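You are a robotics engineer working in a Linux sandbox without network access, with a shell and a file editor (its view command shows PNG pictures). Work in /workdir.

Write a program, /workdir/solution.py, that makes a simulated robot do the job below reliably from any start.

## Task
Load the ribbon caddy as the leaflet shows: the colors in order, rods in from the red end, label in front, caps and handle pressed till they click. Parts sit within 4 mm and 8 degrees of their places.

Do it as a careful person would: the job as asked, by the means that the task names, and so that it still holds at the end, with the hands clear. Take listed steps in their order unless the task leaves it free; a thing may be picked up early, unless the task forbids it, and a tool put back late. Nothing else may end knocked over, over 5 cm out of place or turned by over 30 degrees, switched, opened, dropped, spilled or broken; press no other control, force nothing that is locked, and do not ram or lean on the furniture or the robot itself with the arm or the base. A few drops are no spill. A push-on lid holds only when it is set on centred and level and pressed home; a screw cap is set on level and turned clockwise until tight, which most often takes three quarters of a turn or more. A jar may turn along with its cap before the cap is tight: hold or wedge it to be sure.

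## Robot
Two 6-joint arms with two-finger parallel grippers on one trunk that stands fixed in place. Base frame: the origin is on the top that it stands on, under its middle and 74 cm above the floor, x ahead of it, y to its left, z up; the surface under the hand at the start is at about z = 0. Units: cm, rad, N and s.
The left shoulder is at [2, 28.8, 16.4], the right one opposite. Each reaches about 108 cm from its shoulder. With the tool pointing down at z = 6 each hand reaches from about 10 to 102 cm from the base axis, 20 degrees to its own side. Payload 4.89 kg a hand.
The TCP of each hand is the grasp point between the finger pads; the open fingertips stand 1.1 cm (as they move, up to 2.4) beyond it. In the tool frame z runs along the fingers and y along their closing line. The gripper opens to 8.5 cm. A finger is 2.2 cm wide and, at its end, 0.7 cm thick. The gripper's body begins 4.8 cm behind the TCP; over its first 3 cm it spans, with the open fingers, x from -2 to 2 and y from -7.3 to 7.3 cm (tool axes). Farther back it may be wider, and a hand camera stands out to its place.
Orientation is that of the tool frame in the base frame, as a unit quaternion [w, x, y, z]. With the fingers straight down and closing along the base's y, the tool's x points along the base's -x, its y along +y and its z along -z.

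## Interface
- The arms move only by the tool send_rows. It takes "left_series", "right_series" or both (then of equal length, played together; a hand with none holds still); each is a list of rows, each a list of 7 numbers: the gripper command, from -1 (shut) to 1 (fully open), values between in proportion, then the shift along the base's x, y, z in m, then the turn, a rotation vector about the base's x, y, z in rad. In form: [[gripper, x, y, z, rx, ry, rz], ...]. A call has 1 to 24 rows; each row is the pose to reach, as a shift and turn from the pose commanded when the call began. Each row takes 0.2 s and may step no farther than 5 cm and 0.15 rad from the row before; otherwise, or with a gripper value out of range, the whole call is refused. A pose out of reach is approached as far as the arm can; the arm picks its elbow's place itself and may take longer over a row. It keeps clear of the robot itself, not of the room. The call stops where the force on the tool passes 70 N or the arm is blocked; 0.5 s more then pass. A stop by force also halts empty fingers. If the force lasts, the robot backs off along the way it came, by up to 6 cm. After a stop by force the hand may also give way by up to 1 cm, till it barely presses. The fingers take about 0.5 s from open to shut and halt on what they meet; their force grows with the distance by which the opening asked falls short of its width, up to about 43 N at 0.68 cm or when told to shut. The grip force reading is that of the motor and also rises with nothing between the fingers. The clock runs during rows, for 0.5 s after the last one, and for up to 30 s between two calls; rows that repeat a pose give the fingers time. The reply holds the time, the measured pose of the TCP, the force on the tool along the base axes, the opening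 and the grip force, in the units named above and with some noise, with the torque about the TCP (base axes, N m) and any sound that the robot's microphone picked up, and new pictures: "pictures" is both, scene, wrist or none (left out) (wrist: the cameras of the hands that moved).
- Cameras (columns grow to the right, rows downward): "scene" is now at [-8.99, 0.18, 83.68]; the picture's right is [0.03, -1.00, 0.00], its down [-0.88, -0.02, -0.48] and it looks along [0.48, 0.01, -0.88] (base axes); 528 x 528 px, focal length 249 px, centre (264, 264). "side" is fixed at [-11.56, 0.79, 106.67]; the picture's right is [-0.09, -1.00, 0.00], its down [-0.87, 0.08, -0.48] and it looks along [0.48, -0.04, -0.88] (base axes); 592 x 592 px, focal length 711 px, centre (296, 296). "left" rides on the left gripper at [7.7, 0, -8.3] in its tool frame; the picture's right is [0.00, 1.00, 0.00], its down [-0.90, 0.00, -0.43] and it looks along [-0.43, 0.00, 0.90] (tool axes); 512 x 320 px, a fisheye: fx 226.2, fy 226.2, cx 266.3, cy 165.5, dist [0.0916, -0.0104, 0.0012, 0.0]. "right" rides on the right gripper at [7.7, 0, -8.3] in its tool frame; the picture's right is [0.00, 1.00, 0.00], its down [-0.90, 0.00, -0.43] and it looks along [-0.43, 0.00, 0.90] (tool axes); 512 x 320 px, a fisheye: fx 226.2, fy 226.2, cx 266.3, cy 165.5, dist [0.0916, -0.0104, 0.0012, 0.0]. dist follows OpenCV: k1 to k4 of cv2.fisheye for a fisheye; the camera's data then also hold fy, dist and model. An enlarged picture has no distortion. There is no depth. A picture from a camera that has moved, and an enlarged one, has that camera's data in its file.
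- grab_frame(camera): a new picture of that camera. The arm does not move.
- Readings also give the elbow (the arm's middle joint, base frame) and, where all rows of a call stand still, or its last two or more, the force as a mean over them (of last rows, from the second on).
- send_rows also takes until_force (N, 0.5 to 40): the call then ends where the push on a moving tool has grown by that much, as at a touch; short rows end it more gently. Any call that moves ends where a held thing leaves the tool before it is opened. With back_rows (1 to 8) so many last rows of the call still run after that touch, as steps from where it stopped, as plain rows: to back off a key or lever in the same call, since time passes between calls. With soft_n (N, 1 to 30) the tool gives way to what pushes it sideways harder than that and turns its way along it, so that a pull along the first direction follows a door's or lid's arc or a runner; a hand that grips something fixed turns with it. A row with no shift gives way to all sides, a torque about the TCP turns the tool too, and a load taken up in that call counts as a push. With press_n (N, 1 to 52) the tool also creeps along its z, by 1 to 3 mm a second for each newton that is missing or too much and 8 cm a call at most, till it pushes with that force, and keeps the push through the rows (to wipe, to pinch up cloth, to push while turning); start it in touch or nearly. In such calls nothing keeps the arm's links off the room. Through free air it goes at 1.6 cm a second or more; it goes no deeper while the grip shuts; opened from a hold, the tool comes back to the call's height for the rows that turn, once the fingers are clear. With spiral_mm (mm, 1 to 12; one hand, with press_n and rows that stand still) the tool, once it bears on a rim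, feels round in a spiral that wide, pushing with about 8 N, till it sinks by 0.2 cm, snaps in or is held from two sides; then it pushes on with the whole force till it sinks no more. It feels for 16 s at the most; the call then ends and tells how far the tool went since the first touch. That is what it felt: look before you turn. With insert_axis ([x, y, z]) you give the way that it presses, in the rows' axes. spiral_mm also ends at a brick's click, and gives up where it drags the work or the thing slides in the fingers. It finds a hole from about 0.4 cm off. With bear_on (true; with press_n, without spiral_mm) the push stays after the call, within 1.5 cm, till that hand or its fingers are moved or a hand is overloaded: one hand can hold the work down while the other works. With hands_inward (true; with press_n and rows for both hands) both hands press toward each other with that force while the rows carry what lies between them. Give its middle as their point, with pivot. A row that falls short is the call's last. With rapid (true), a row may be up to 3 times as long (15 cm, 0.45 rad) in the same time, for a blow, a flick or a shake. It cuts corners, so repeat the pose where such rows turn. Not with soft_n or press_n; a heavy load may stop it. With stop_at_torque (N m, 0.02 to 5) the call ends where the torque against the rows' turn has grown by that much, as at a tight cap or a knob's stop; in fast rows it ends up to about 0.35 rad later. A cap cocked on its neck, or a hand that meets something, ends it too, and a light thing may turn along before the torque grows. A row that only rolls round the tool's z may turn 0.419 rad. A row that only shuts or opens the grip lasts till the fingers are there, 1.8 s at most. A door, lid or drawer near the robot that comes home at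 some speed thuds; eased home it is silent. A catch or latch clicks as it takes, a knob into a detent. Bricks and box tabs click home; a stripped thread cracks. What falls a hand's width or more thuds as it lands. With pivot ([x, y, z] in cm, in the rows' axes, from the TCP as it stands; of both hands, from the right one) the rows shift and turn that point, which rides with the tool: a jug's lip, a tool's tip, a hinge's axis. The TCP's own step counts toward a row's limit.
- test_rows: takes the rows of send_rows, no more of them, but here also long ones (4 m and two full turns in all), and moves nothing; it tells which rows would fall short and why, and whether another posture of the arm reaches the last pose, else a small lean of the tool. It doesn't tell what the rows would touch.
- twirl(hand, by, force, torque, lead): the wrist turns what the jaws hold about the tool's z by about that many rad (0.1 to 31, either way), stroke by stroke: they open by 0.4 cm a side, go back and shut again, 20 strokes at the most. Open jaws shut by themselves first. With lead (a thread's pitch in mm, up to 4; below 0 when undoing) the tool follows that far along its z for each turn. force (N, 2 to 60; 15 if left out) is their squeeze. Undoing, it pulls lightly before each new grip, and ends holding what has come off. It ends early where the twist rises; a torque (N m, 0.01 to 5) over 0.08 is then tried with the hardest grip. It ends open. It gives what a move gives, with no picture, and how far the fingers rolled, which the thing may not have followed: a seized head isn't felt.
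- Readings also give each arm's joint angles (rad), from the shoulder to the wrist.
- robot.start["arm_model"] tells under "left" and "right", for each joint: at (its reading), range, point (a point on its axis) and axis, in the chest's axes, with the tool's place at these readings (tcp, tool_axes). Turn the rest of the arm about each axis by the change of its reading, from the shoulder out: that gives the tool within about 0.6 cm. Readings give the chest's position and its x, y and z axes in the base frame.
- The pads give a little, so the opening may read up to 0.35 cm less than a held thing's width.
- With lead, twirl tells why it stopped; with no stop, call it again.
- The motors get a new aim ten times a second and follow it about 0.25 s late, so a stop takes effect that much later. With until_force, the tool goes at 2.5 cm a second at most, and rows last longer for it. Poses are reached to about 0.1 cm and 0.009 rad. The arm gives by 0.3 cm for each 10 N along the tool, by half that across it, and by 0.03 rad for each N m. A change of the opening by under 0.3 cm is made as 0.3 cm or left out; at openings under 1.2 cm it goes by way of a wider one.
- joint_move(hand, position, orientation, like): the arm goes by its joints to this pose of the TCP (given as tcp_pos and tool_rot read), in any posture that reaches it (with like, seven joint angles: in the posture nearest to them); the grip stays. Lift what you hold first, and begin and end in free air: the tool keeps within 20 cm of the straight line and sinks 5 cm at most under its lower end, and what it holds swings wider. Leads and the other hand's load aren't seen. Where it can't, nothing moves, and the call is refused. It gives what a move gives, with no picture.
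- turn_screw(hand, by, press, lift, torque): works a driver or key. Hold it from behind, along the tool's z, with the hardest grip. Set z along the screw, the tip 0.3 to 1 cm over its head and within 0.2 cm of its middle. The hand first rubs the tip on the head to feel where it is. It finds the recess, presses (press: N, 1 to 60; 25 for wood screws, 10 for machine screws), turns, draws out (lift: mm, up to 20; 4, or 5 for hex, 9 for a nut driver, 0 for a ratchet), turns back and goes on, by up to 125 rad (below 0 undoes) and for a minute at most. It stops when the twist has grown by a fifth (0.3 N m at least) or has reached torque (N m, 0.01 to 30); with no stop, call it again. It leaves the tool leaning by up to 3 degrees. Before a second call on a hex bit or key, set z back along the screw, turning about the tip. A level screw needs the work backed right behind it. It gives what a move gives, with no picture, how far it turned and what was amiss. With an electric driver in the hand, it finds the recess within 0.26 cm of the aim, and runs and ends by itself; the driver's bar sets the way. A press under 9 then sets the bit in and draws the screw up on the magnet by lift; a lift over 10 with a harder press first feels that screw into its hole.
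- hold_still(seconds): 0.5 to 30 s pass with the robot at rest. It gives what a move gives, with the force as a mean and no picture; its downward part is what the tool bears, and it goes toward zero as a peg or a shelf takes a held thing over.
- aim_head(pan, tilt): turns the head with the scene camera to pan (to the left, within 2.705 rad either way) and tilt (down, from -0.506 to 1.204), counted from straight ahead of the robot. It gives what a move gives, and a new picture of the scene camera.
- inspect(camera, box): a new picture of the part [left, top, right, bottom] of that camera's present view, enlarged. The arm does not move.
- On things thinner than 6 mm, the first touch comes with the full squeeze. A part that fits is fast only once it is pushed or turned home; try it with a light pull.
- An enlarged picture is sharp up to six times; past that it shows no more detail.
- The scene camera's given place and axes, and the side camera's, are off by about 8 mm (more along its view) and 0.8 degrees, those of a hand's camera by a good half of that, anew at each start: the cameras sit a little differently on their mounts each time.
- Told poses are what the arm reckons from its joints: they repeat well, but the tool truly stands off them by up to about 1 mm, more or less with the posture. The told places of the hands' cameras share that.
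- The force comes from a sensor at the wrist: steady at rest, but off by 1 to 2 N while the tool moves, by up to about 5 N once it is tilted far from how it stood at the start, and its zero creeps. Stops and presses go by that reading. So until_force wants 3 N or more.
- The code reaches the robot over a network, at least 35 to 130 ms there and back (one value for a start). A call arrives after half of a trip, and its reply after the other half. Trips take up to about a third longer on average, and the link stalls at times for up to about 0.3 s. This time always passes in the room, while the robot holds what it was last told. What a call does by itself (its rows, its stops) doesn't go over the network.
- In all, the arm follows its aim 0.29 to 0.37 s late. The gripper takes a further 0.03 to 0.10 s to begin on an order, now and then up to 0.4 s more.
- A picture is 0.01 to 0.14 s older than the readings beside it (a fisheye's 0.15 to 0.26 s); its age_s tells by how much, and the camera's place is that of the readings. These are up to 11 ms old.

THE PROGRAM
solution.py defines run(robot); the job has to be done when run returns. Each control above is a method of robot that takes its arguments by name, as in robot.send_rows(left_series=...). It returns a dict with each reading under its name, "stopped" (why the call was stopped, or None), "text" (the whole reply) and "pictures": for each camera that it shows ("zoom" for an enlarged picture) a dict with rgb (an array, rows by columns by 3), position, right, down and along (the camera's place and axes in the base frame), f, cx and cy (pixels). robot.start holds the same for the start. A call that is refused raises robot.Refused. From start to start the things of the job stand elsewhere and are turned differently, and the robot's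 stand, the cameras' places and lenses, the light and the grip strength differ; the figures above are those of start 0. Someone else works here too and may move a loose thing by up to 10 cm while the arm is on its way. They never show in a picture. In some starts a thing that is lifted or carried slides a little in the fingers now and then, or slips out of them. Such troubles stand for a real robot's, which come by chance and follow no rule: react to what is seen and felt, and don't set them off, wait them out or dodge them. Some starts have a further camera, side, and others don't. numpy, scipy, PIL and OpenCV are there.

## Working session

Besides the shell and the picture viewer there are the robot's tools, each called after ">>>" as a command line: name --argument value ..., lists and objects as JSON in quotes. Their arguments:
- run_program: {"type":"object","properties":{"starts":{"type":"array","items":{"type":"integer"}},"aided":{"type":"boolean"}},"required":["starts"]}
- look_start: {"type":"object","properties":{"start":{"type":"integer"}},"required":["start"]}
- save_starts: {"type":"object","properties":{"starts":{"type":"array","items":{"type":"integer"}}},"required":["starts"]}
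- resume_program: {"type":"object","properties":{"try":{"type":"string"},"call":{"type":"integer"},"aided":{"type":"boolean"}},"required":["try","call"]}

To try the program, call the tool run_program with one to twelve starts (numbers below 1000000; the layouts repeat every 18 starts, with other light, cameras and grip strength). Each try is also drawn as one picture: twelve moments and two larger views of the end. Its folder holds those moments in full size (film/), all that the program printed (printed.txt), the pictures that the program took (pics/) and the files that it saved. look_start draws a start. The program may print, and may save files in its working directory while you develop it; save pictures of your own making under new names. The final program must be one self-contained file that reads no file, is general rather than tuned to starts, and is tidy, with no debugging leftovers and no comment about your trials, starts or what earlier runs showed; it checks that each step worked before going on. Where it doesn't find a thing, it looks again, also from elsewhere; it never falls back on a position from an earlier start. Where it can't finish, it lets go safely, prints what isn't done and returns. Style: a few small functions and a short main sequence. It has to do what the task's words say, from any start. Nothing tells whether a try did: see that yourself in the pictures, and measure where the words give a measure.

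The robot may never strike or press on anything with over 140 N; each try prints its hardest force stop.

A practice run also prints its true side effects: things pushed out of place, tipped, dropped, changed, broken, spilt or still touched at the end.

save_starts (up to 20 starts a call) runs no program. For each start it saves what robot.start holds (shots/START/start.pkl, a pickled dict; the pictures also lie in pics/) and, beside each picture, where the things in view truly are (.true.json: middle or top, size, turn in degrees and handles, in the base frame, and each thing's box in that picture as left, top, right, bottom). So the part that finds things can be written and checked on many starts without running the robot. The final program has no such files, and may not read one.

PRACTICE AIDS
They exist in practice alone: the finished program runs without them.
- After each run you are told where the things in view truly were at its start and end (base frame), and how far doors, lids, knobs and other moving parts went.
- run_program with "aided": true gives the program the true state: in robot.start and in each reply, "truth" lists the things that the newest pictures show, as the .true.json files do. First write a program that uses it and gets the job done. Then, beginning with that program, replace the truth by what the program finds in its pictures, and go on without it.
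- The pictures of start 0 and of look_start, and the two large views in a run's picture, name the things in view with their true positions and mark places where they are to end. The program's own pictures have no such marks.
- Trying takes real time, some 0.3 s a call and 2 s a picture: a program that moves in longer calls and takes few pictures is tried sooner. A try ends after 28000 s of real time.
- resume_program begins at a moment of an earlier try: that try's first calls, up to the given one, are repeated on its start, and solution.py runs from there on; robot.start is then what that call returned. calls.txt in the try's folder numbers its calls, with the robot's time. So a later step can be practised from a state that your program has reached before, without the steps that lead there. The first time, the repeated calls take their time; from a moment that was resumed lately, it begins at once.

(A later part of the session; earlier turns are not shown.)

```bash
cd /workdir && ls && wc -l src/*.py && cat build.sh && cat src/a_geometry.py src/b_parts.py
```

```text
build.sh
dev
pics
runs
shots
solution.py
src
start0
tmp
  199 src/a_geometry.py
   93 src/b_parts.py
  161 src/c_vision.py
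  195 src/d_hand.py
   80 src/e_parts.py
  172 src/f_bench.py
  154 src/g_taking.py
   65 src/h_reels.py
   93 src/i_rods.py
   47 src/j_caps.py
   52 src/k_top.py
   66 src/z_main.py
 1377 total
#!/bin/bash
cd /workdir; cat src/*.py > solution.py
if [ -n "$1" ]; then cat dev/hooks.py "$@" >> solution.py; fi
python3 -c "import ast;ast.parse(open('solution.py').read())"
"""Loads the ribbon caddy: reels, rods, caps, handle and label, in the leaflet's order.

Lengths are in cm and poses are 4 x 4 matrices. The caddy's frame has its origin on the table
under the caddy's middle, x toward its back, y toward its white end and z up.
"""
import contextlib
import itertools
import math
from collections import namedtuple

import cv2
import numpy as np
from numpy.linalg import inv, norm
from scipy.optimize import least_squares
from scipy.spatial.distance import cdist
from scipy.spatial.transform import Rotation

X, Y, Z = np.eye(3)
SAME = np.eye(4)


class Trouble(Exception):
    """A step did not go as it should."""


class NoWay(Trouble):
    """A pose can't be reached through free air."""


# ---------------------------------------------------------------- poses

def unit(vector):
    return np.asarray(vector, float) / norm(vector, axis=-1, keepdims=True)


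def frame(axes, origin=(0, 0, 0)):
    pose = np.eye(4)
    pose[:3, :3], pose[:3, 3] = axes, origin
    return pose


def shift(vector):
    return frame(np.eye(3), vector)


def turn(axis, degrees):
    return frame(Rotation.from_rotvec(unit(axis) * math.radians(degrees)).as_matrix())


def twist(motion):
    """The pose for a shift and a rotation vector, six numbers in all."""
    return frame(cv2.Rodrigues(np.array(motion[3:], float))[0], motion[:3])


def rotvec(pose):
    return Rotation.from_matrix(pose[:3, :3]).as_rotvec()


def apply(pose, points):
    return np.asarray(points, float) @ pose[:3, :3].T + pose[:3, 3]


def placed(pose, origin):
    """The same axes at another origin."""
    return frame(pose[:3, :3], origin)


def raised(pose, height):
    return placed(pose, [*pose[:2, 3], max(height, pose[2, 3])])


def apart(a, b):
    return norm(a[:3, 3] - b[:3, 3])


def pointing(z, x, origin=(0, 0, 0)):
    """The pose with this z axis and its x axis as near to x as can be."""
    y = unit(np.cross(z, x))
    return frame(np.column_stack([np.cross(y, unit(z)), y, unit(z)]), origin)


def angle(a, b):
    return math.degrees(math.acos(np.clip(unit(a) @ unit(b), -1, 1)))


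# ---------------------------------------------------------------- shapes

Solid = namedtuple("Solid", "pose half round")


def box(x, y, z):
    spans = np.array([x, y, z], float)
    return Solid(shift(spans.mean(1)), np.ptp(spans, axis=1) / 2, False)


def cylinder(radius, z0, z1):
    return Solid(shift([0, 0, (z0 + z1) / 2]), np.array([radius, radius, abs(z1 - z0) / 2]), True)


def moved(solids, pose):
    return [solid._replace(pose=pose @ solid.pose) for solid in solids]


def skin(solids):
    """Points all over these solids' bounding boxes."""
    clouds = []
    for pose, half, _ in solids:
        marks = [np.linspace(-1, 1, int(min(2.5 + 2 * size, 8))) for size in half]
        grid = np.stack(np.meshgrid(*marks), -1).reshape(-1, 3)
        clouds.append(apply(pose, grid[np.abs(grid).max(1) == 1] * half))
    return np.vstack(clouds)


def clearance(solids, points):
    """Each point's distance from the nearest solid, negative inside one."""
    nearest = np.full(points.shape[:-1], 99.0)
    for pose, half, is_round in solids:
        local = np.abs((points - pose[:3, 3]) @ pose[:3, :3])
        if is_round:
            local[..., 0], local[..., 1] = np.hypot(local[..., 0], local[..., 1]), 0
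        excess = local - half
        nearest = np.minimum(nearest, norm(np.maximum(excess, 0), axis=-1) + np.minimum(excess.max(-1), 0))
    return nearest


def gap(solids, points):
    """The least distance between these solids and points, or 3 if it is more."""
    ranges = cdist([solid.pose[:3, 3] for solid in solids], points).min(1)
    return min(3, clearance([solid for solid, to in zip(solids, ranges) if to < norm(solid.half) + 3], points).min())


def hidden(solids, points, eye):
    """Which points a solid hides from the eye."""
    result = np.zeros(len(points), bool)
    for pose, half, is_round in solids:
        start = (points - pose[:3, 3]) @ pose[:3, :3]
        ray = (eye - points) @ pose[:3, :3] + 1e-9
        ends = np.stack([(side * (half - 0.02) - start) / ray for side in (-1, 1)])
        enter, leave = np.maximum(ends.min(0).max(1), 0), np.minimum(ends.max(0).min(1), 1)
        if is_round:
            nearest = -(start * ray)[:, :2].sum(1) / (ray * ray)[:, :2].sum(1)
            closest = start + np.clip(nearest, enter, leave)[:, None] * ray
            leave[norm(closest[:, :2], axis=1) > half[0] - 0.02] = -1
        result |= enter < leave
    return result


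def ring(radius, z):
    turns = np.linspace(0, 2 * np.pi, 97)
    return np.column_stack([radius * np.cos(turns), radius * np.sin(turns), np.full(97, z)])


def prism(profile, y0, y1):
    """The edges of an (x, z) profile drawn out along y."""
    faces = [np.array([(x, y, z) for x, z in [*profile, profile[0]]]) for y in (y0, y1)]
    return faces + [np.array(pair) for pair in zip(faces[0][1:], faces[1][1:])]


def box_edges(x, y, z):
    return prism([(x[0], z[0]), (x[1], z[0]), (x[1], z[1]), (x[0], z[1])], *y)


def along(paths, pitch):
    """Evenly spread points on these paths, and the paths' directions there."""
    points, tangents = [], []
    for path in paths:
        steps = np.diff(path, axis=0)
        marks = np.r_[0, np.cumsum(norm(steps, axis=1))]
        count = math.ceil(marks[-1] / pitch)
        stations = (np.arange(count) + 0.5) * marks[-1] / count
        points.append(np.column_stack([np.interp(stations, marks, column) for column in path.T]))
        tangents.append(unit(steps)[np.searchsorted(marks, stations) - 1])
    return np.vstack(points), np.vstack(tangents)


class Shape:
    """A thing's solids and the edges that show in a picture of it. Round solids lie on its z axis."""

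    def __init__(self, solids, edges, pitch):
        self.solids, self.pitch = solids, pitch
        self.points, self.tangents = along(edges, pitch)
        self.middle = (self.points.min(0) + self.points.max(0)) / 2

    def outline(self, eye):
        """The points and directions of the edges and flanks that are seen from the eye."""
        flanks = []
        for pose, half, is_round in self.solids:
            if is_round and norm(eye[:2]) > 1.2 * half[0]:
                for side in (-1, 1):
                    bearing = math.atan2(eye[1], eye[0]) + side * math.acos(half[0] / norm(eye[:2]))
                    x, y = half[0] * math.cos(bearing), half[0] * math.sin(bearing)
                    flanks.append(apply(pose, [(x, y, -half[2]), (x, y, half[2])]))
        points, tangents = self.points, self.tangents
        if flanks:
            points, tangents = (np.vstack(pair) for pair in zip((points, tangents), along(flanks, self.pitch)))
        seen = ~hidden(self.solids, points, eye)
        return points[seen], tangents[seen]


# ---------------------------------------------------------------- the kit

MAT_TOP = 0.8
WALL_IN, WALL_OUT, WALL_TOP = 8.85, 9.85, 6.2
POST_TOP, NOTCH_FLOOR = 11.4, 10.0
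ROW_X, ROD_Z, POCKET_PITCH = 3.8, 4.6, 3.3
SLOT_X, SLOT_TOP = -7.8, 2.4
HEAD_HALF, ROD_TIP = 0.8, 21.6
ROD_HOME = -WALL_OUT - HEAD_HALF
ALONG_ROW = turn(X, -90)

# The leaflet's rows, each from the red end to the white one.
BACK_ROW = ("black", "yellow", "green", "blue", "purple")
FRONT_ROW = ("brown", "orange", "red", "pink", "white")


def caddy_shape():
    half = [(7.2, 1.8), (7.2, WALL_TOP), (1.6, WALL_TOP), (1.6, POST_TOP), (0.58, POST_TOP),
            (0.43, POST_TOP - 0.15), (0.43, NOTCH_FLOOR)]
    profile = half + [(-x, z) for x, z in reversed(half)]
    holder = ((-8.4, -7.2), (-3.4, 3.4), (MAT_TOP, SLOT_TOP))
    solids = [box((-7.2, 7.2), (-WALL_OUT, WALL_OUT), (MAT_TOP, 1.8)), box(*holder)]
    edges = box_edges(*holder)
    edges += [np.array([(SLOT_X + x, y, SLOT_TOP) for y in (-2.85, 2.85)]) for x in (-0.15, 0.15)]
    for side in (-1, 1):
        wall = (side * WALL_IN, side * WALL_OUT)
        solids += [box((-7.2, 7.2), wall, (1.7, WALL_TOP)), box((-1.6, 1.6), wall, (6, NOTCH_FLOOR)),
                   box((0.43, 1.6), wall, (9.8, POST_TOP)), box((-1.6, -0.43), wall, (9.8, POST_TOP)),
                   box((side * 1.6, side * 6), (-8.7, 8.7), (1.7, 3.1))]
        edges += prism(profile, *wall)
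        edges += [apply(shift([x, y, ROD_Z]) @ ALONG_ROW, ring(0.5, 0)) for x in (-ROW_X, ROW_X) for y in wall]
    return Shape(solids, edges, 0.4)


def handle_shape():
    """Only the ends of the handle have edges sharp enough to measure by."""
    edges = []
    for end in (-1, 1):
        edges += box_edges((-0.4, 0.4), (8.75 * end, WALL_OUT * end), (-0.7, 0.7))[1:]
        edges += [np.array([(x, y * end, z) for y in (6.7, 8.5)]) for x in (-0.81, 0.81) for z in (-0.5, 0.5)]
        edges += [np.array([(x, 8.72 * end, z) for x in (-0.6, 0.6)]) for z in (-0.55, 0.55)]
    return Shape([box((-0.81, 0.81), (-8.72, 8.72), (-0.55, 0.55)),
                  box((-0.4, 0.4), (-WALL_OUT, WALL_OUT), (-0.7, 0.7))], edges, 0.06)


CADDY = caddy_shape()
HANDLE = handle_shape()
CARD, CARD_STAND = ((-0.1, 0.1), (-2.8, 2.8), (-1.7, 1.7)), ((-0.9, 0.9), (-3.4, 3.4), (-2, -0.8))
LABEL = Shape([box(*CARD)], [np.array([(x, y, z) for x in CARD[0]]) for y in CARD[1] for z in CARD[2]], 0.01)
STANDING_LABEL = Shape([box(*CARD), box(*CARD_STAND)], box_edges(*CARD) + box_edges(*CARD_STAND), 0.15)
REEL = Shape([cylinder(2.5, 0.72, 0.9), cylinder(2.5, -0.9, -0.72), cylinder(2.3, -0.72, 0.72)],
             [ring(radius, z * side) for radius, z in ((0.8, 0.9), (1.25, 0.9), (2.25, 0.9), (2.5, 0.9), (2.5, 0.72))
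              for side in (-1, 1)], 0.25)
ROD = Shape([cylinder(1.0, -0.5, HEAD_HALF), cylinder(0.4, HEAD_HALF, ROD_TIP - 0.3)],
            [ring(0.72, -HEAD_HALF), ring(1.0, -0.5), ring(1.0, HEAD_HALF), ring(0.25, ROD_TIP)], 0.15)
ROD_HEAD = Shape(ROD.solids[:1], [ring(0.72, -HEAD_HALF), ring(1.0, -0.5), ring(1.0, HEAD_HALF)], 0.1)
ROD_END = Shape([cylinder(0.39, -4, -0.3)], [ring(0.39, -0.3)], 0.05)
ROD_STUB = Shape([cylinder(0.39, -1, -0.3)], [ring(0.39, -0.3), ring(0.27, 0)], 0.04)
HOLE = Shape([], [ring(0.5, 0)], 0.04)
CAP = Shape([cylinder(1.0, -0.8, 0.55)], [ring(1.0, -0.8), ring(0.97, 0.62)], 0.1)
LEAFLET = Shape([box((0.1, 12), (-21, 21), (0, 30))], prism([(0, 0), (0, 30)], -21, 21), 1.0)
WALLS = [box((35, 60), (-150, 150), (0, 150)), box((-100, 60), (65.5, 90), (0, 150))]
MAST = box((-12, 6), (-4, 4), (0, 100))


def fingertip(opening):
    """How far the fingertips stand beyond the TCP."""
    return 1.06 + 5.715 * (math.sqrt(1 - ((opening / 2 - 0.53) / 5.715) ** 2) - 0.759)


def gripper(opening):
    """The hand in the tool frame: pads, fingers, knuckles, body, wrist and camera."""
    tip, pad = fingertip(opening), opening / 2
    spans = [((-2, 2), (-5.6 - pad * 0.4, 5.6 + pad * 0.4), (-7.8, -4.8)), ((-3.6, 3.6), (-3.9, 3.9), (-17, -7.8)),
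             ((-6, 6), (-6, 6), (-31, -17)), ((6, 10.5), (-2, 2), (-12, -7.6))]
    for side in (-1, 1):
        spans += [((-width, width), (side * pad, side * (pad + thickness)), z)
                  for width, thickness, z in ((1.1, 0.7, (tip - 3.75, tip)), (1.1, 1.2, (tip - 4.6, tip - 1.3)),
                                              (1.75, 3.2, (-4.8, tip - 4.5)))]
    return [box(*span) for span in spans]


def pinch(site, lean, width, depth):
    """The tool's pose for gripping at a site whose z is the way in, y the closing line and x the camera's side.

    The hand leans toward its camera by lean degrees, and its pads reach depth beyond the site's origin.
    """
    sine, cosine = math.sin(math.radians(lean)), math.cos(math.radians(lean))
    x = (1.1 - depth * abs(sine)) * np.clip(lean / 45, -1, 1)
    z = fingertip(width) + (1.1 * abs(sine) - depth - x * sine) / cosine
    return site @ turn(Y, -lean) @ shift([-x, 0, -z])
```

```bash
cd /workdir && cat src/c_vision.py src/d_hand.py
```

```text
# ---------------------------------------------------------------- seeing

Fit = namedtuple("Fit", "pose quality")


class View:
    """An undistorted picture, the pose of its camera and the solids known to stand in the way."""

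    def __init__(self, rgb, pose, focal, centre, blockers=()):
        self.rgb, self.pose, self.focal, self.centre = rgb, pose, focal, np.array(centre)
        self.blockers = [solid for solid in blockers if clearance([solid], pose[:3, 3]) > 2]
        self.size = np.array(rgb.shape[1::-1])
        self.smooth = cv2.GaussianBlur(np.sqrt(rgb.astype(np.float32) * 255), (0, 0), 0.9)

    def project(self, local):
        """The pixels of points that are given in the camera's frame."""
        return local[..., :2] / np.maximum(local[..., 2:], 0.1) * self.focal + self.centre

    def pixels(self, points):
        return self.project(apply(inv(self.pose), points))

    def ground(self, pixels, height):
        """Where the rays through these pixels meet a level plane."""
        rays = np.insert((pixels - self.centre) / self.focal, 2, 1, axis=-1) @ self.pose[:3, :3].T
        return self.pose[:3, 3] + rays * (height - self.pose[2, 3]) / rays[..., 2:]

    def shows(self, points, margin=3):
        pixels = self.pixels(points)
        inside = ((pixels > margin) & (pixels < self.size - margin)).all(1)
        return inside & ~hidden(self.blockers, points, self.pose[:3, 3])

    def colour(self, points):
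        """The median colour at these points; not a number where too few of them show."""
        pixels = np.round(self.pixels(points[self.shows(points)])).astype(int)
        if len(pixels) < 0.25 * len(points):
            return np.full(3, np.nan)
        return np.median(self.rgb[pixels[:, 1], pixels[:, 0]], axis=0) + 4.0

    def facing(self, plane, half, scale):
        """The picture as a camera would take it that faces this plane squarely, in pixels of scale cm."""
        eye = apply(inv(plane), self.pose[:3, 3])
        count = int(2 * half / scale)
        pose = plane @ frame(np.diag([1, -1, -1]), eye)
        centre = count / 2 + np.array([eye[0], -eye[1]]) / scale
        steps = (np.arange(count) - count / 2) * scale
        grid = apply(plane, np.stack([*np.meshgrid(steps, -steps), np.zeros((count, count))], -1))
        source = self.pixels(grid).astype(np.float32)
        shrink = self.focal * scale / norm(eye)
        rgb = cv2.GaussianBlur(self.rgb, (0, 0), 0.4 * shrink) if shrink > 1.2 else self.rgb
        rgb = cv2.remap(rgb, source[..., 0], source[..., 1], cv2.INTER_LINEAR, borderMode=cv2.BORDER_REPLICATE)
        view = View(rgb, pose, eye[2] / scale, centre)
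        view.valid = ((source > 0) & (source < self.size - 1)).all(-1)
        return view

    def trace(self, shape, relative):
        """The visible outline of a shape at this pose in the camera's frame: points, pixels and normals."""
        points, tangents = shape.outline(inv(relative)[:3, 3])
        pixels = self.project(apply(relative, points))
        heading = self.project(apply(relative, points + 0.01 * tangents)) - pixels
        keep = ((pixels > 3) & (pixels < self.size - 3)).all(1)
        keep &= norm(heading, axis=1) > 0.001 * self.focal / norm(relative[:3, 3])
        keep &= ~hidden(self.blockers, apply(self.pose @ relative, points), self.pose[:3, 3])
        return points[keep], pixels[keep], unit(heading[keep])[:, ::-1] * (1, -1)

    def edges_near(self, pixels, normals, reach):
        """How far along each normal the likeliest edge lies, and whether there is one."""
        offsets = np.arange(-reach - 1, reach + 1.01, 0.5)
        profile = 0
        for aside in (-2, 0, 2):
            spots = (pixels + aside * normals[:, ::-1] * (1, -1))[:, None] + normals[:, None] * offsets[:, None]
            spots = spots.astype(np.float32)
            profile += cv2.remap(self.smooth, spots[..., 0], spots[..., 1], cv2.INTER_LINEAR,
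                                 borderMode=cv2.BORDER_REPLICATE) / 3
        slope = norm(profile[:, 2:] - profile[:, :-2], axis=2)
        before, here, after, offsets = slope[:, :-2], slope[:, 1:-1], slope[:, 2:], offsets[2:-2]
        peaks = np.where((here > before) & (here >= after) & (here > 2.5), here, 0)
        choice = np.arange(len(pixels)), (np.minimum(peaks, 25) * np.exp(-(offsets / reach) ** 2)).argmax(1)
        bend = np.minimum(before - 2 * here + after, -1e-6)
        return offsets[choice[1]] + np.clip(0.25 * ((before - after) / bend)[choice], -0.5, 0.5), peaks[choice] > 0

    def edge_field(self):
        """Each pixel's edge direction as a doubled angle, of a length that saturates with the contrast."""
        dx, dy = (cv2.Sobel(self.smooth, cv2.CV_32F, *order, scale=1 / 8) for order in ((1, 0), (0, 1)))
        field = np.stack([(dx * dx - dy * dy).sum(2), (2 * dx * dy).sum(2)], -1)
        return field / ((dx * dx + dy * dy).sum(2, keepdims=True) + 12) * self.valid[..., None]


def scan(shape, view, poses, radius, scale, count=1, plane=None):
    """The best matches for a shape that lies like one of these poses, shifted in a plane by up to radius."""
    plane = shift(poses[0][:3, 3]) if plane is None else plane
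    flat = view.facing(plane, radius + 1.2 * norm(shape.points, axis=1).max(), scale)
    field = flat.edge_field()
    reach = int(radius / scale)
    scores = np.full((len(poses), 2 * reach + 1, 2 * reach + 1), -1, np.float32)
    for score, pose in zip(scores, poses):
        _, pixels, normals = flat.trace(shape, inv(flat.pose) @ pose)
        if len(pixels) < 12:
            continue
        spots = np.round(pixels).astype(int)
        low, size = spots.min(0), np.ptp(spots, axis=0) + 1
        stencil = np.zeros((size[1], size[0], 2), np.float32)
        doubled = np.column_stack([normals[:, 0] ** 2 - normals[:, 1] ** 2, 2 * normals.prod(1)])
        np.add.at(stencil, tuple((spots - low).T[::-1]), doubled / (len(spots) + 20))
        padded = np.pad(field, ((reach, reach), (reach, reach), (0, 0)))
        window = padded[low[1]:low[1] + size[1] + 2 * reach, low[0]:low[0] + size[0] + 2 * reach]
        score[:] = cv2.matchTemplate(window, stencil, cv2.TM_CCORR)
    peaks, found = scores.max(0), []
    for _ in range(count):
        row, column = np.unravel_index(peaks.argmax(), peaks.shape)
        offset = plane[:3, :3] @ [(column - reach) * scale, (reach - row) * scale, 0]
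        found.append(Fit(shift(offset) @ poses[scores[:, row, column].argmax()], float(peaks[row, column])))
        cv2.circle(peaks, (int(column), int(row)), int(1.5 / scale), -1, -1)
    return found


def refine(shape, views, relative, spread, reaches):
    """Adjusts the numbers x until the shape, at relative(x, view) from each camera, lies on the pictures' edges.

    Gives x and the share of the outline that found an edge.
    """
    x, spread = np.zeros(len(spread)), np.array(spread, float)
    for reach in reaches:
        matches, wanted = [], 20
        for view in views:
            points, pixels, normals = view.trace(shape, relative(x * spread, view))
            if len(points):
                offsets, found = view.edges_near(pixels, normals, reach)
                matches.append((view, points[found], (pixels + offsets[:, None] * normals)[found], normals[found]))
                wanted += len(points)

        def misses(x):
            return np.concatenate([[]] + [
                ((view.project(apply(relative(x * spread, view), points)) - targets) * normals).sum(1)
                for view, points, targets, normals in matches])

        def cost(x):
            miss = misses(x) / (0.35 * reach)
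            return np.r_[0.7 * np.sign(miss) * np.sqrt(np.log1p(miss ** 2)), x]

        x = least_squares(cost, x, max_nfev=12).x
    return x * spread, np.exp(-(misses(x) / 1.2) ** 2).sum() / wanted


def fit(shape, views, guess, spread, reaches=(6, 4, 3, 2), axes=None):
    """The pose near guess that suits the pictures. Spread tells how free it is along and about the axes."""
    pivot = placed(guess if axes is None else axes, guess[:3, 3])
    rest = inv(pivot) @ guess
    to_camera = {view: inv(view.pose) @ pivot for view in views}
    x, quality = refine(shape, views, lambda x, view: to_camera[view] @ twist(x) @ rest, spread, reaches)
    return Fit(pivot @ twist(x) @ rest, quality)


def best(fits):
    return max(fits, key=lambda one: one.quality)


def locate(shape, view, guess, radius, depth=0.001):
    """Finds a round shape that is seen roughly end on, within radius of the guess's axis."""
    plane = pointing(guess[:3, 2] * apply(inv(guess), view.pose[:3, 3])[2], guess[:3, 0], guess[:3, 3])
    rough = scan(shape, view, [guess], radius, 0.04, plane=plane)[0].pose
    return fit(shape, [view], rough, [0.2, 0.2, depth, 0.001, 0.001, 0.001], (4, 3, 2))
# ---------------------------------------------------------------- the robot

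DOWN = frame(np.diag([-1, 1, -1]))
FULL_OPENING, WRIST = 8.52, 24.2
JOINT_RADII = np.array([8.5, 8.5, 7, 7])


def attitude(yaw, lean):
    """The tool's axes, turned from straight down by yaw and leaning toward the camera's side."""
    return turn(Z, yaw) @ DOWN @ turn(Y, -lean)


def camera_pose(picture):
    return pointing(picture["along"], picture["right"], picture["position"])


def between(start, end, share):
    """A pose on the way from start to end; the turn never winds the wrist the long way round."""
    first, last = rotvec(start @ DOWN), rotvec(end @ DOWN)
    origin = start[:3, 3] + share * (end[:3, 3] - start[:3, 3])
    return placed(twist([0, 0, 0, *(first + share * (last - first))]) @ DOWN, origin)


def steps(route, stride):
    """The poses along a route, at most stride cm and 0.14 rad apart."""
    poses = []
    for start, end in itertools.pairwise(route):
        turning = norm(rotvec(end @ DOWN) - rotvec(start @ DOWN))
        count = max(1, math.ceil(max(apart(start, end) / stride, turning / 0.14)))
        poses += [between(start, end, (index + 1) / count) for index in range(count)]
    return poses


class Arm:
    """An arm's chain of joints."""

    def __init__(self, model, chest):
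        self.at, self.limits = np.array(model["at"]), np.transpose(model["range"])
        self.points, self.axes = apply(chest, model["point"]), np.array(model["axis"]) @ chest[:3, :3].T
        self.tool = chest @ frame(np.transpose(model["tool_axes"]), model["tcp"])

    def stance(self, angles):
        """The tool's pose and the joints' points and axes at these angles."""
        pose, points, axes = SAME, [], []
        for point, axis, change in zip(self.points, self.axes, angles - self.at):
            points.append(apply(pose, point))
            axes.append(pose[:3, :3] @ axis)
            pose = pose @ twist([*point, *(axis * change)]) @ shift(-point)
        return pose @ self.tool, np.array(points), np.array(axes)

    def cramped(self, pose):
        """Whether this pose of the tool puts the wrist too close to the arm's foot."""
        return norm((apply(pose, -WRIST * Z) - self.points[0])[:2]) < 20

    def sweep(self, angles, poses):
        """Where the elbow and the wrist pass as the tool follows these poses; None if it can't."""
        if any(self.cramped(pose) for pose in poses):
            return None
        passed = []
        for pose in poses:
            for _ in range(6):
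                tool, points, axes = self.stance(angles)
                miss = np.r_[(pose - tool)[:3, 3] / 30, rotvec(pose @ inv(tool))]
                if norm(miss) < 0.01:
                    break
                rates = np.hstack([np.cross(axes, tool[:3, 3] - points) / 30, axes]).T
                angles = np.clip(angles + np.linalg.lstsq(rates, miss, rcond=0.02)[0], *(0.98 * self.limits))
            else:
                return None
            passed.append([points[3] + axes[3] * (axes[3] @ (points[1] - points[3])), *points[3:6]])
        return np.array(passed)


class Camera:
    """One of the robot's cameras, with the correction that its told pose needs."""

    def __init__(self, bench, name):
        self.bench, self.name, self.correction = bench, name, SAME
        self.first = bench.robot.start["pictures"][name]

    def told_pose(self):
        return camera_pose(self.first)

    def look(self, point, span, blockers=()):
        """An enlarged view that takes in span cm around a point."""
        local, lens = apply(inv(self.told_pose() @ self.correction), point), self.first
        off_axis, aside = math.radians(angle(local, Z)), unit(local[:2] + 1e-9)
        radius = off_axis * (1 + lens["dist"][0] * off_axis ** 2) if "dist" in lens else math.tan(off_axis)
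        size = np.array(lens["rgb"].shape[1::-1])
        half = int(np.clip(lens["f"] * math.atan(span / 2 / norm(local)), size[0] / 12, size[1] / 2))
        x, y = np.clip([lens["cx"], lens["cy"]] + lens["f"] * radius * aside, half, size - half).astype(int).tolist()
        reply = self.bench.call("inspect", camera=self.name, box=[x - half, y - half, x + half, y + half])
        picture = reply["pictures"]["zoom"]
        blockers = [solid for hand in self.bench.hands for solid in hand.solids()] + list(blockers)
        return View(picture["rgb"], camera_pose(picture) @ self.correction, picture["f"],
                    (picture["cx"] - 0.5, picture["cy"] - 0.5), blockers)


class Hand(Camera):
    """An arm with its gripper and camera.

    Side is 1 for the left one and -1 for the right one. The hub is a place where the hand can turn freely.
    """

    def __init__(self, bench, name, side):
        super().__init__(bench, name)
        self.side, self.hub, self.width, self.caddy = side, np.array([40, 17 * side, 14]), FULL_OPENING, None
        self.load, self.grip, self.held_width = None, SAME, 0
        chest = frame(np.transpose(bench.readings["chest axes"]), bench.readings["chest position"])
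        self.arm = Arm(bench.readings["arm_model"][name], chest)
        self.mount = inv(self.pose) @ camera_pose(self.first)

    def reading(self, name):
        return self.bench.readings[f"{self.name}_{name}"]

    @property
    def pose(self):
        return frame(Rotation.from_quat(np.roll(self.reading("tool_rot"), -1)).as_matrix(), self.reading("tcp_pos"))

    def told_pose(self):
        return self.pose @ self.mount

    def solids(self):
        return moved(gripper(self.reading("opening")), self.pose)

    def bulk(self, width):
        """Points all over the hand and what it holds, in the tool's frame."""
        return skin(gripper(width) + (moved(self.load.kind.bare.solids, self.grip) if self.load else []))

    def series(self, poses):
        here, turned, rows = self.pose, np.zeros(3), []
        for pose in poses:
            short = rotvec(pose @ inv(here))
            turned = short if norm(short - turned) < np.pi else short - 2 * np.pi * unit(short)
            rows.append([2 * self.width / FULL_OPENING - 1, *((pose - here)[:3, 3] / 100).tolist(), *turned.tolist()])
        return {f"{self.name}_series": rows}

    def reaches(self, route, solids):
        """Whether the arm can follow a route and keep its joints off these solids and the robot."""
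        joints = self.arm.sweep(np.array(self.reading("joint angles")), steps([self.pose, *route], 4))
        if joints is None or (clearance(solids, joints) < JOINT_RADII).any():
            return False
        poses = [between(start, end, share) for start, end in itertools.pairwise([self.pose, *route])
                 for share in (0.33, 0.67, 1)]
        return "fall short" not in self.bench.call("test_rows", **self.series(poses))["text"]

    def move(self, *route, stride=3.5, **options):
        """Follows the route. With until_force it tells whether it ended at a touch."""
        poses = steps([self.pose, *route], stride) + [route[-1]]
        for index in range(0, len(poses), 21):
            reply = self.bench.call("send_rows", **self.series(poses[index:index + 21]), **options)
            if reply["stopped"] and "as much as was asked" in reply["stopped"]:
                return True
            if reply["stopped"]:
                raise Trouble(f"the {self.name} hand was stopped: {reply['stopped']}")
        if "press_n" not in options and apart(self.pose, route[-1]) > 1:
            raise Trouble(f"the {self.name} hand fell short")
        return False

    def fingers(self, width):
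        self.width = width
        self.bench.call("send_rows", **self.series([self.pose]))
        return self.reading("opening")

    def back_off(self, distance):
        self.move(self.pose @ shift(-distance * Z))

    def lift(self, distance):
        self.move(shift(distance * Z) @ self.pose)

    def push(self, goal, force=4):
        """Moves toward a goal until it meets this force; gives the distance that is left."""
        way = unit((goal - self.pose)[:3, 3])
        self.move(goal, stride=0.5, until_force=force)
        return (goal - self.pose)[:3, 3] @ way

    def grasp(self, part, pose, width):
        """Shuts on a part that is this wide and lies at this pose."""
        before = self.width
        if not width - 0.45 < self.fingers(0) < width + 0.4:
            self.fingers(before)
            raise Trouble(f"the {self.name} hand missed the {part.name}")
        self.load, self.grip, self.held_width, part.pose = part, inv(self.pose) @ pose, width, None
        self.grip[1, 3] = 0

    def release(self, opening):
        self.load.pose, self.load = self.pose @ self.grip, None
        self.fingers(opening)

    def viewpoint(self, point, axes, distance):
        """The tool's pose with these axes from which the camera sees a point clear of the fingers."""
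        sight = self.mount[:3, 3] + distance * unit(Z - 0.23 * X)
        return placed(axes, point - axes[:3, :3] @ sight)
```

```bash
cd /workdir && cat src/e_parts.py src/f_bench.py
```

```text
# ---------------------------------------------------------------- telling the parts apart

Kind = namedtuple("Kind", "shape bare rests top span spread identify stands")

# Each ribbon's colour as a share of the white of its reel's hub.
RIBBONS = {"black": (0.38, 0.39, 0.43), "yellow": (1.0, 0.92, 0.44), "green": (0.49, 0.75, 0.55),
           "blue": (0.47, 0.69, 1.0), "purple": (0.65, 0.52, 0.88), "brown": (0.62, 0.5, 0.45),
           "orange": (1.02, 0.67, 0.46), "red": (0.89, 0.4, 0.49), "pink": (1.05, 0.78, 0.92),
           "white": (1.05, 1.07, 1.12)}


def is_pale(colour):
    return colour[2] / colour[0] > 0.72


def is_wood(colour):
    return (colour[..., 1] > 0.62 * colour[..., 0]) & (colour[..., 2] < 0.7 * colour[..., 0])


def name_reel(view, pose):
    face = math.copysign(0.9, apply(inv(pose), view.pose[:3, 3])[2])
    band, hub, bore = (view.colour(apply(pose, ring(radius, face))) for radius in (1.75, 1.03, 0.4))
    misses = {colour: norm(np.log(band / hub / shares)) for colour, shares in RIBBONS.items()}
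    colour = min(misses, key=misses.get)
    return misses[colour] < 0.25 and is_pale(hub) and bore[2] < 0.8 * hub[2] and f"{colour} reel"


def name_cap(view, pose):
    top, around = view.colour(apply(pose, ring(0.4, 0.6))), view.colour(apply(placed(SAME, pose[:3, 3]), ring(1.8, 0)))
    return is_pale(top) and top[2] > 1.25 * around[2] and "cap"


def name_rod(view, pose):
    head, shaft = view.colour(apply(pose, ring(0.3, 0))), view.colour(apply(pose, np.linspace(2 * Z, 20 * Z)))
    return head[1] < 0.6 * head[0] and is_wood(shaft) and "rod"


def name_handle(view, pose):
    return all(is_wood(view.colour(apply(pose, np.linspace(0 * Y, end * Y)))) for end in (-9, 9)) and "handle"


def name_label(view, pose):
    return is_pale(view.colour(apply(pose, np.linspace([0, -2.5, 1], [0, 2.5, 1])))) and "label"


def spun(pose, period, pitch):
    return [turn(Z, degrees) @ pose for degrees in np.arange(0, period, pitch)]


REELS = Kind(REEL, REEL, [shift(1.7 * Z), *spun(shift(1.5 * Z) @ turn(X, 14), 360, 45)], 2.5, 14,
             [0.5, 0.5, 0.4, 0.15, 0.15, 0.001], name_reel, [])
CAPS = Kind(CAP, CAP, [shift(1.6 * Z)], 2.2, 10, [0.5, 0.5, 0.05, 0.01, 0.01, 0.001], name_cap, [])
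RODS = Kind(ROD, ROD, spun(shift(2.4 * Z) @ ALONG_ROW @ shift(-10 * Z), 360, 3), 2.4, 30,
            [0.5, 0.1, 0.5, 0.01, 0.03, 0.001], name_rod, [box((-0.9, 0.9), (-0.3, 1.6), (4, 17))])
HANDLES = Kind(HANDLE, HANDLE, spun(shift(1.5 * Z), 180, 3), 2.2, 28, [0.5, 0.5, 0.4, 0.001, 0.001, 0.03], name_handle, [])
LABELS = Kind(STANDING_LABEL, LABEL, spun(shift(2.8 * Z), 180, 6), 3.5, 14, [0.5, 0.5, 0.1, 0.01, 0.02, 0.05], name_label, [])


class Part:
    """A part of the kit. Its pose is None while it is held or lost; place is where to look for it first."""

    def __init__(self, name, kind):
        self.name, self.kind, self.pose, self.place, self.seated = name, kind, None, None, False


def sightings(view, kind, centre, radius, count):
    """The names and poses of the parts of a kind that lie within radius of a point, the clearest first."""
    origin = shift([*centre[:2], 0])
    roughs = scan(kind.shape, view, [origin @ rest for rest in kind.rests], radius, 0.1, count,
                  origin @ shift(kind.top * Z))
    fits = [fit(kind.shape, [view], rough.pose, kind.spread) for rough in roughs if rough.quality > 0.35]
    seen = []
    for pose, quality in sorted(fits, key=lambda one: -one.quality):
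        middle = apply(pose, [kind.shape.middle])
        if quality > 0.45 and all(gap(moved(kind.shape.solids, other), middle) > 0.6 for _, other in seen):
            name = kind.identify(view, pose)
            seen += [(name, pose)] if name else []
    return seen


# ---------------------------------------------------------------- the workplace

class Bench:
    """The robot and what it knows of the things before it."""

    def __init__(self, robot):
        self.robot, self.readings = robot, dict(robot.start)
        self.left, self.right = self.hands = Hand(self, "left", 1), Hand(self, "right", -1)
        self.head = Camera(self, "scene")
        self.caddy, self.fixtures, self.clicks = None, [], 0
        self.reels = [Part(f"{colour} reel", REELS) for colour in BACK_ROW + FRONT_ROW]
        self.rods, self.caps = [Part("rod", RODS) for _ in range(2)], [Part("cap", CAPS) for _ in range(2)]
        self.handle, self.label = Part("handle", HANDLES), Part("label", LABELS)
        self.parts = [*self.reels, *self.rods, *self.caps, self.handle, self.label]

    def call(self, control, **arguments):
        reply = getattr(self.robot, control)(**arguments)
        self.readings.update(reply)
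        self.clicks += "snap" in (reply.get("heard") or "")
        return reply

    def other(self, hand):
        return self.left if hand is self.right else self.right

    def holder(self, part):
        return next((hand for hand in self.hands if hand.load is part), None)

    def obstacles(self, hand, ignore=None):
        solids = [MAST, *self.other(hand).solids(), *moved(CADDY.solids + self.fixtures, self.caddy)]
        for part in self.parts:
            if part.pose is not None and part is not ignore:
                solids += moved(part.kind.shape.solids + ([] if part.seated else part.kind.stands), part.pose)
        return solids

    def room(self, hand, poses, width=None, ignore=None):
        """The least gap between the hand, at any of these poses, and the things around it."""
        bulk, solids = hand.bulk(width or max(hand.width, hand.reading("opening"))), self.obstacles(hand, ignore)
        floor = np.where(bulk[:, 2] < -4, MAT_TOP, -1)
        return min(min(gap(solids, apply(pose, bulk)), (apply(pose, bulk)[:, 2] - floor).min()) for pose in poses)

    def route(self, hand, goal, *onward):
        """The lowest way through free air to a goal from which the onward poses are in reach, or None."""
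        here = hand.pose
        if hand.arm.cramped(goal):
            return None
        wanted = min(1.5, self.room(hand, [here, goal]) - 0.1)
        for stops in ([here, goal], [here, placed(here, hand.hub), placed(goal, hand.hub), goal]):
            for height in (7, 12, 17, 23, 30):
                route = [raised(stop, height) for stop in stops] + [goal]
                if (self.room(hand, steps([here, *route], 2.5)) > wanted
                        and hand.reaches([*route, *onward], self.obstacles(hand))):
                    return route
        return None

    def travel(self, hand, *goals):
        """Takes the hand to the first of these goals that is free and in reach."""
        for goal in goals:
            route = self.room(hand, [goal]) > 0.1 and self.route(hand, goal)
            if route:
                hand.move(*route)
                return goal
        raise NoWay(f"the {hand.name} hand finds no free way")

    def park(self, hand):
        self.travel(hand, *(self.caddy @ placed(DOWN, [x, y * hand.side, 24]) for x, y in ((8, 35), (12, 30))))

    def regard(self, hand, point, distance, span, blockers):
        """Moves a hand's camera over a point and takes a view of it."""
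        poses = [hand.viewpoint(point, attitude(-yaw * hand.side, lean), distance)
                 for yaw in (0, 45, -45, 90, -90) for lean in (0, -20, 20)]
        self.travel(hand, *(pose for pose in poses if self.room(hand, [pose]) > 2))
        return hand.look(point, span, blockers)


def upright(pose):
    return pointing(Z, pose[:3, 0], [*pose[:2, 3], 0])


def sight_caddy(view, guess, radius):
    """The caddy's pose as one view shows it."""
    turns = range(-30, 31, 3) if radius > 10 else (-2, 0, 2)
    poses = [guess @ shift(z * Z) @ turn(Z, degrees) for degrees in turns for z in (-1.2, -0.6, 0, 0.6, 1.2)]
    rough = scan(CADDY, view, poses, radius, 0.2, plane=guess @ shift(5 * Z))[0].pose
    return best(fit(CADDY, [view], rough @ shift(nudge), [1, 1, 1, 0.02, 0.02, 0.02], (10, 6, 4, 3, 2))
                for nudge in (0 * X, 0.6 * X, -0.6 * X, 0.7 * Z, -0.7 * Z))


def find_caddy(bench):
    """Finds the caddy roughly with the head's camera, and the leaflet and the wall behind it."""
    for middle, span in (([33, 0, 3], 70), ([33, 20, 3], 70), ([33, -20, 3], 70)):
        seen = sight_caddy(bench.head.look(middle, span), shift([*middle[:2], 0]), 25)
        if seen.quality > 0.5:
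            break
    else:
        raise Trouble("the caddy is not in sight")
    guess = seen.pose @ shift(14.7 * X) @ turn(Y, 30)
    view = bench.head.look(apply(guess, 12 * Z), 75)
    rough = scan(LEAFLET, view, [guess], 15, 0.25, plane=guess @ shift(15 * Z) @ turn(Y, -90))[0].pose
    leaflet = fit(LEAFLET, [view], rough, [1, 1, 0.5, 0.01, 0.02, 0.03], (10, 6, 4, 3)).pose
    bench.caddy = upright(seen.pose)
    bench.fixtures = WALLS + moved(LEAFLET.solids, inv(seen.pose) @ leaflet)


def solve_mount(views, caddy):
    """The correction to a camera's pose and the caddy's pose that suit these views of it."""
    traces = []
    for view in views:
        seen = sight_caddy(view, caddy, 6)
        if seen.quality > 0.62:
            caddy = upright(seen.pose)
            traces.append((view, *view.trace(CADDY, inv(view.pose) @ seen.pose)[:2]))
    spread = np.array([0.5, 0.5, 0.5, 0.01, 0.01, 0.01, 3, 3, 0.05, 0.001, 0.001, 0.1])

    def relative(x, view):
        return inv(view.pose @ twist(x[:6])) @ caddy @ twist(x[6:])

    def cost(x):
        misses = [view.project(apply(relative(x * spread, view), points)) - pixels for view, points, pixels in traces]
        return np.concatenate([x, *(0.15 * miss.ravel() for miss in misses)])

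    rough = least_squares(cost, np.zeros(12)).x * spread
    fine, quality = refine(CADDY, views, lambda x, view: relative(rough + x, view), 0.3 * spread, (4, 3, 2))
    return twist((rough + fine)[:6]), Fit(caddy @ twist((rough + fine)[6:]), quality)


def calibrate(bench, hand):
    """Views the caddy from several sides; finds the hand camera's correction and the caddy's pose."""
    middle, views = apply(bench.caddy, 4 * Z), []
    for distance in (30, 27, 33):
        for yaw, lean, aside in ((0, -10, 10), (0, -10, -10), (0, 10, 0), (90, 25, 0), (-90, 0, 0)):
            with contextlib.suppress(NoWay):
                axes = attitude(-yaw * hand.side, lean)
                bench.travel(hand, hand.viewpoint(middle + aside * hand.side * Y, axes, distance))
                views.append(hand.look(middle, 30))
        correction, seen = solve_mount(views, bench.caddy)
        if seen.quality > 0.55:
            hand.correction, hand.caddy, bench.caddy = correction, seen.pose, seen.pose
            return
    raise Trouble(f"the {hand.name} camera does not see the caddy well")


def refit_caddy(view, guess):
    """The caddy's pose near a guess, given that it can only slide and turn on the mat."""
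    return fit(CADDY, [view], guess, [0.5, 0.5, 0.001, 0.0001, 0.0001, 0.03], (10, 6, 4, 3, 2))


def caddy_moved(hand):
    seen = refit_caddy(hand.look(apply(hand.caddy, 4 * Z), 30), hand.caddy)
    return seen.quality < 0.3 or apart(seen.pose, hand.caddy) > 0.25


def relocate(bench, hand):
    """Finds the caddy again, since it slides when it is pushed."""
    for radius in (4, 12, 20):
        view = bench.regard(hand, apply(bench.caddy, 4 * Z), 26 + radius / 2, 26 + radius, [])
        seen = refit_caddy(view, hand.caddy)
        if seen.quality < 0.6:
            rough = upright(inv(hand.caddy) @ sight_caddy(view, hand.caddy, radius).pose)
            seen = best([seen, refit_caddy(view, hand.caddy @ rough)])
        if seen.quality > 0.5:
            break
    else:
        raise Trouble("the caddy is not clear")
    motion = seen.pose @ inv(hand.caddy)
    bench.fixtures = moved(bench.fixtures, inv(motion @ bench.caddy) @ bench.caddy)
    for owner in (bench, *bench.hands):
        owner.caddy = motion @ owner.caddy
    for part in bench.parts:
        if part.seated:
            part.pose = motion @ part.pose
```

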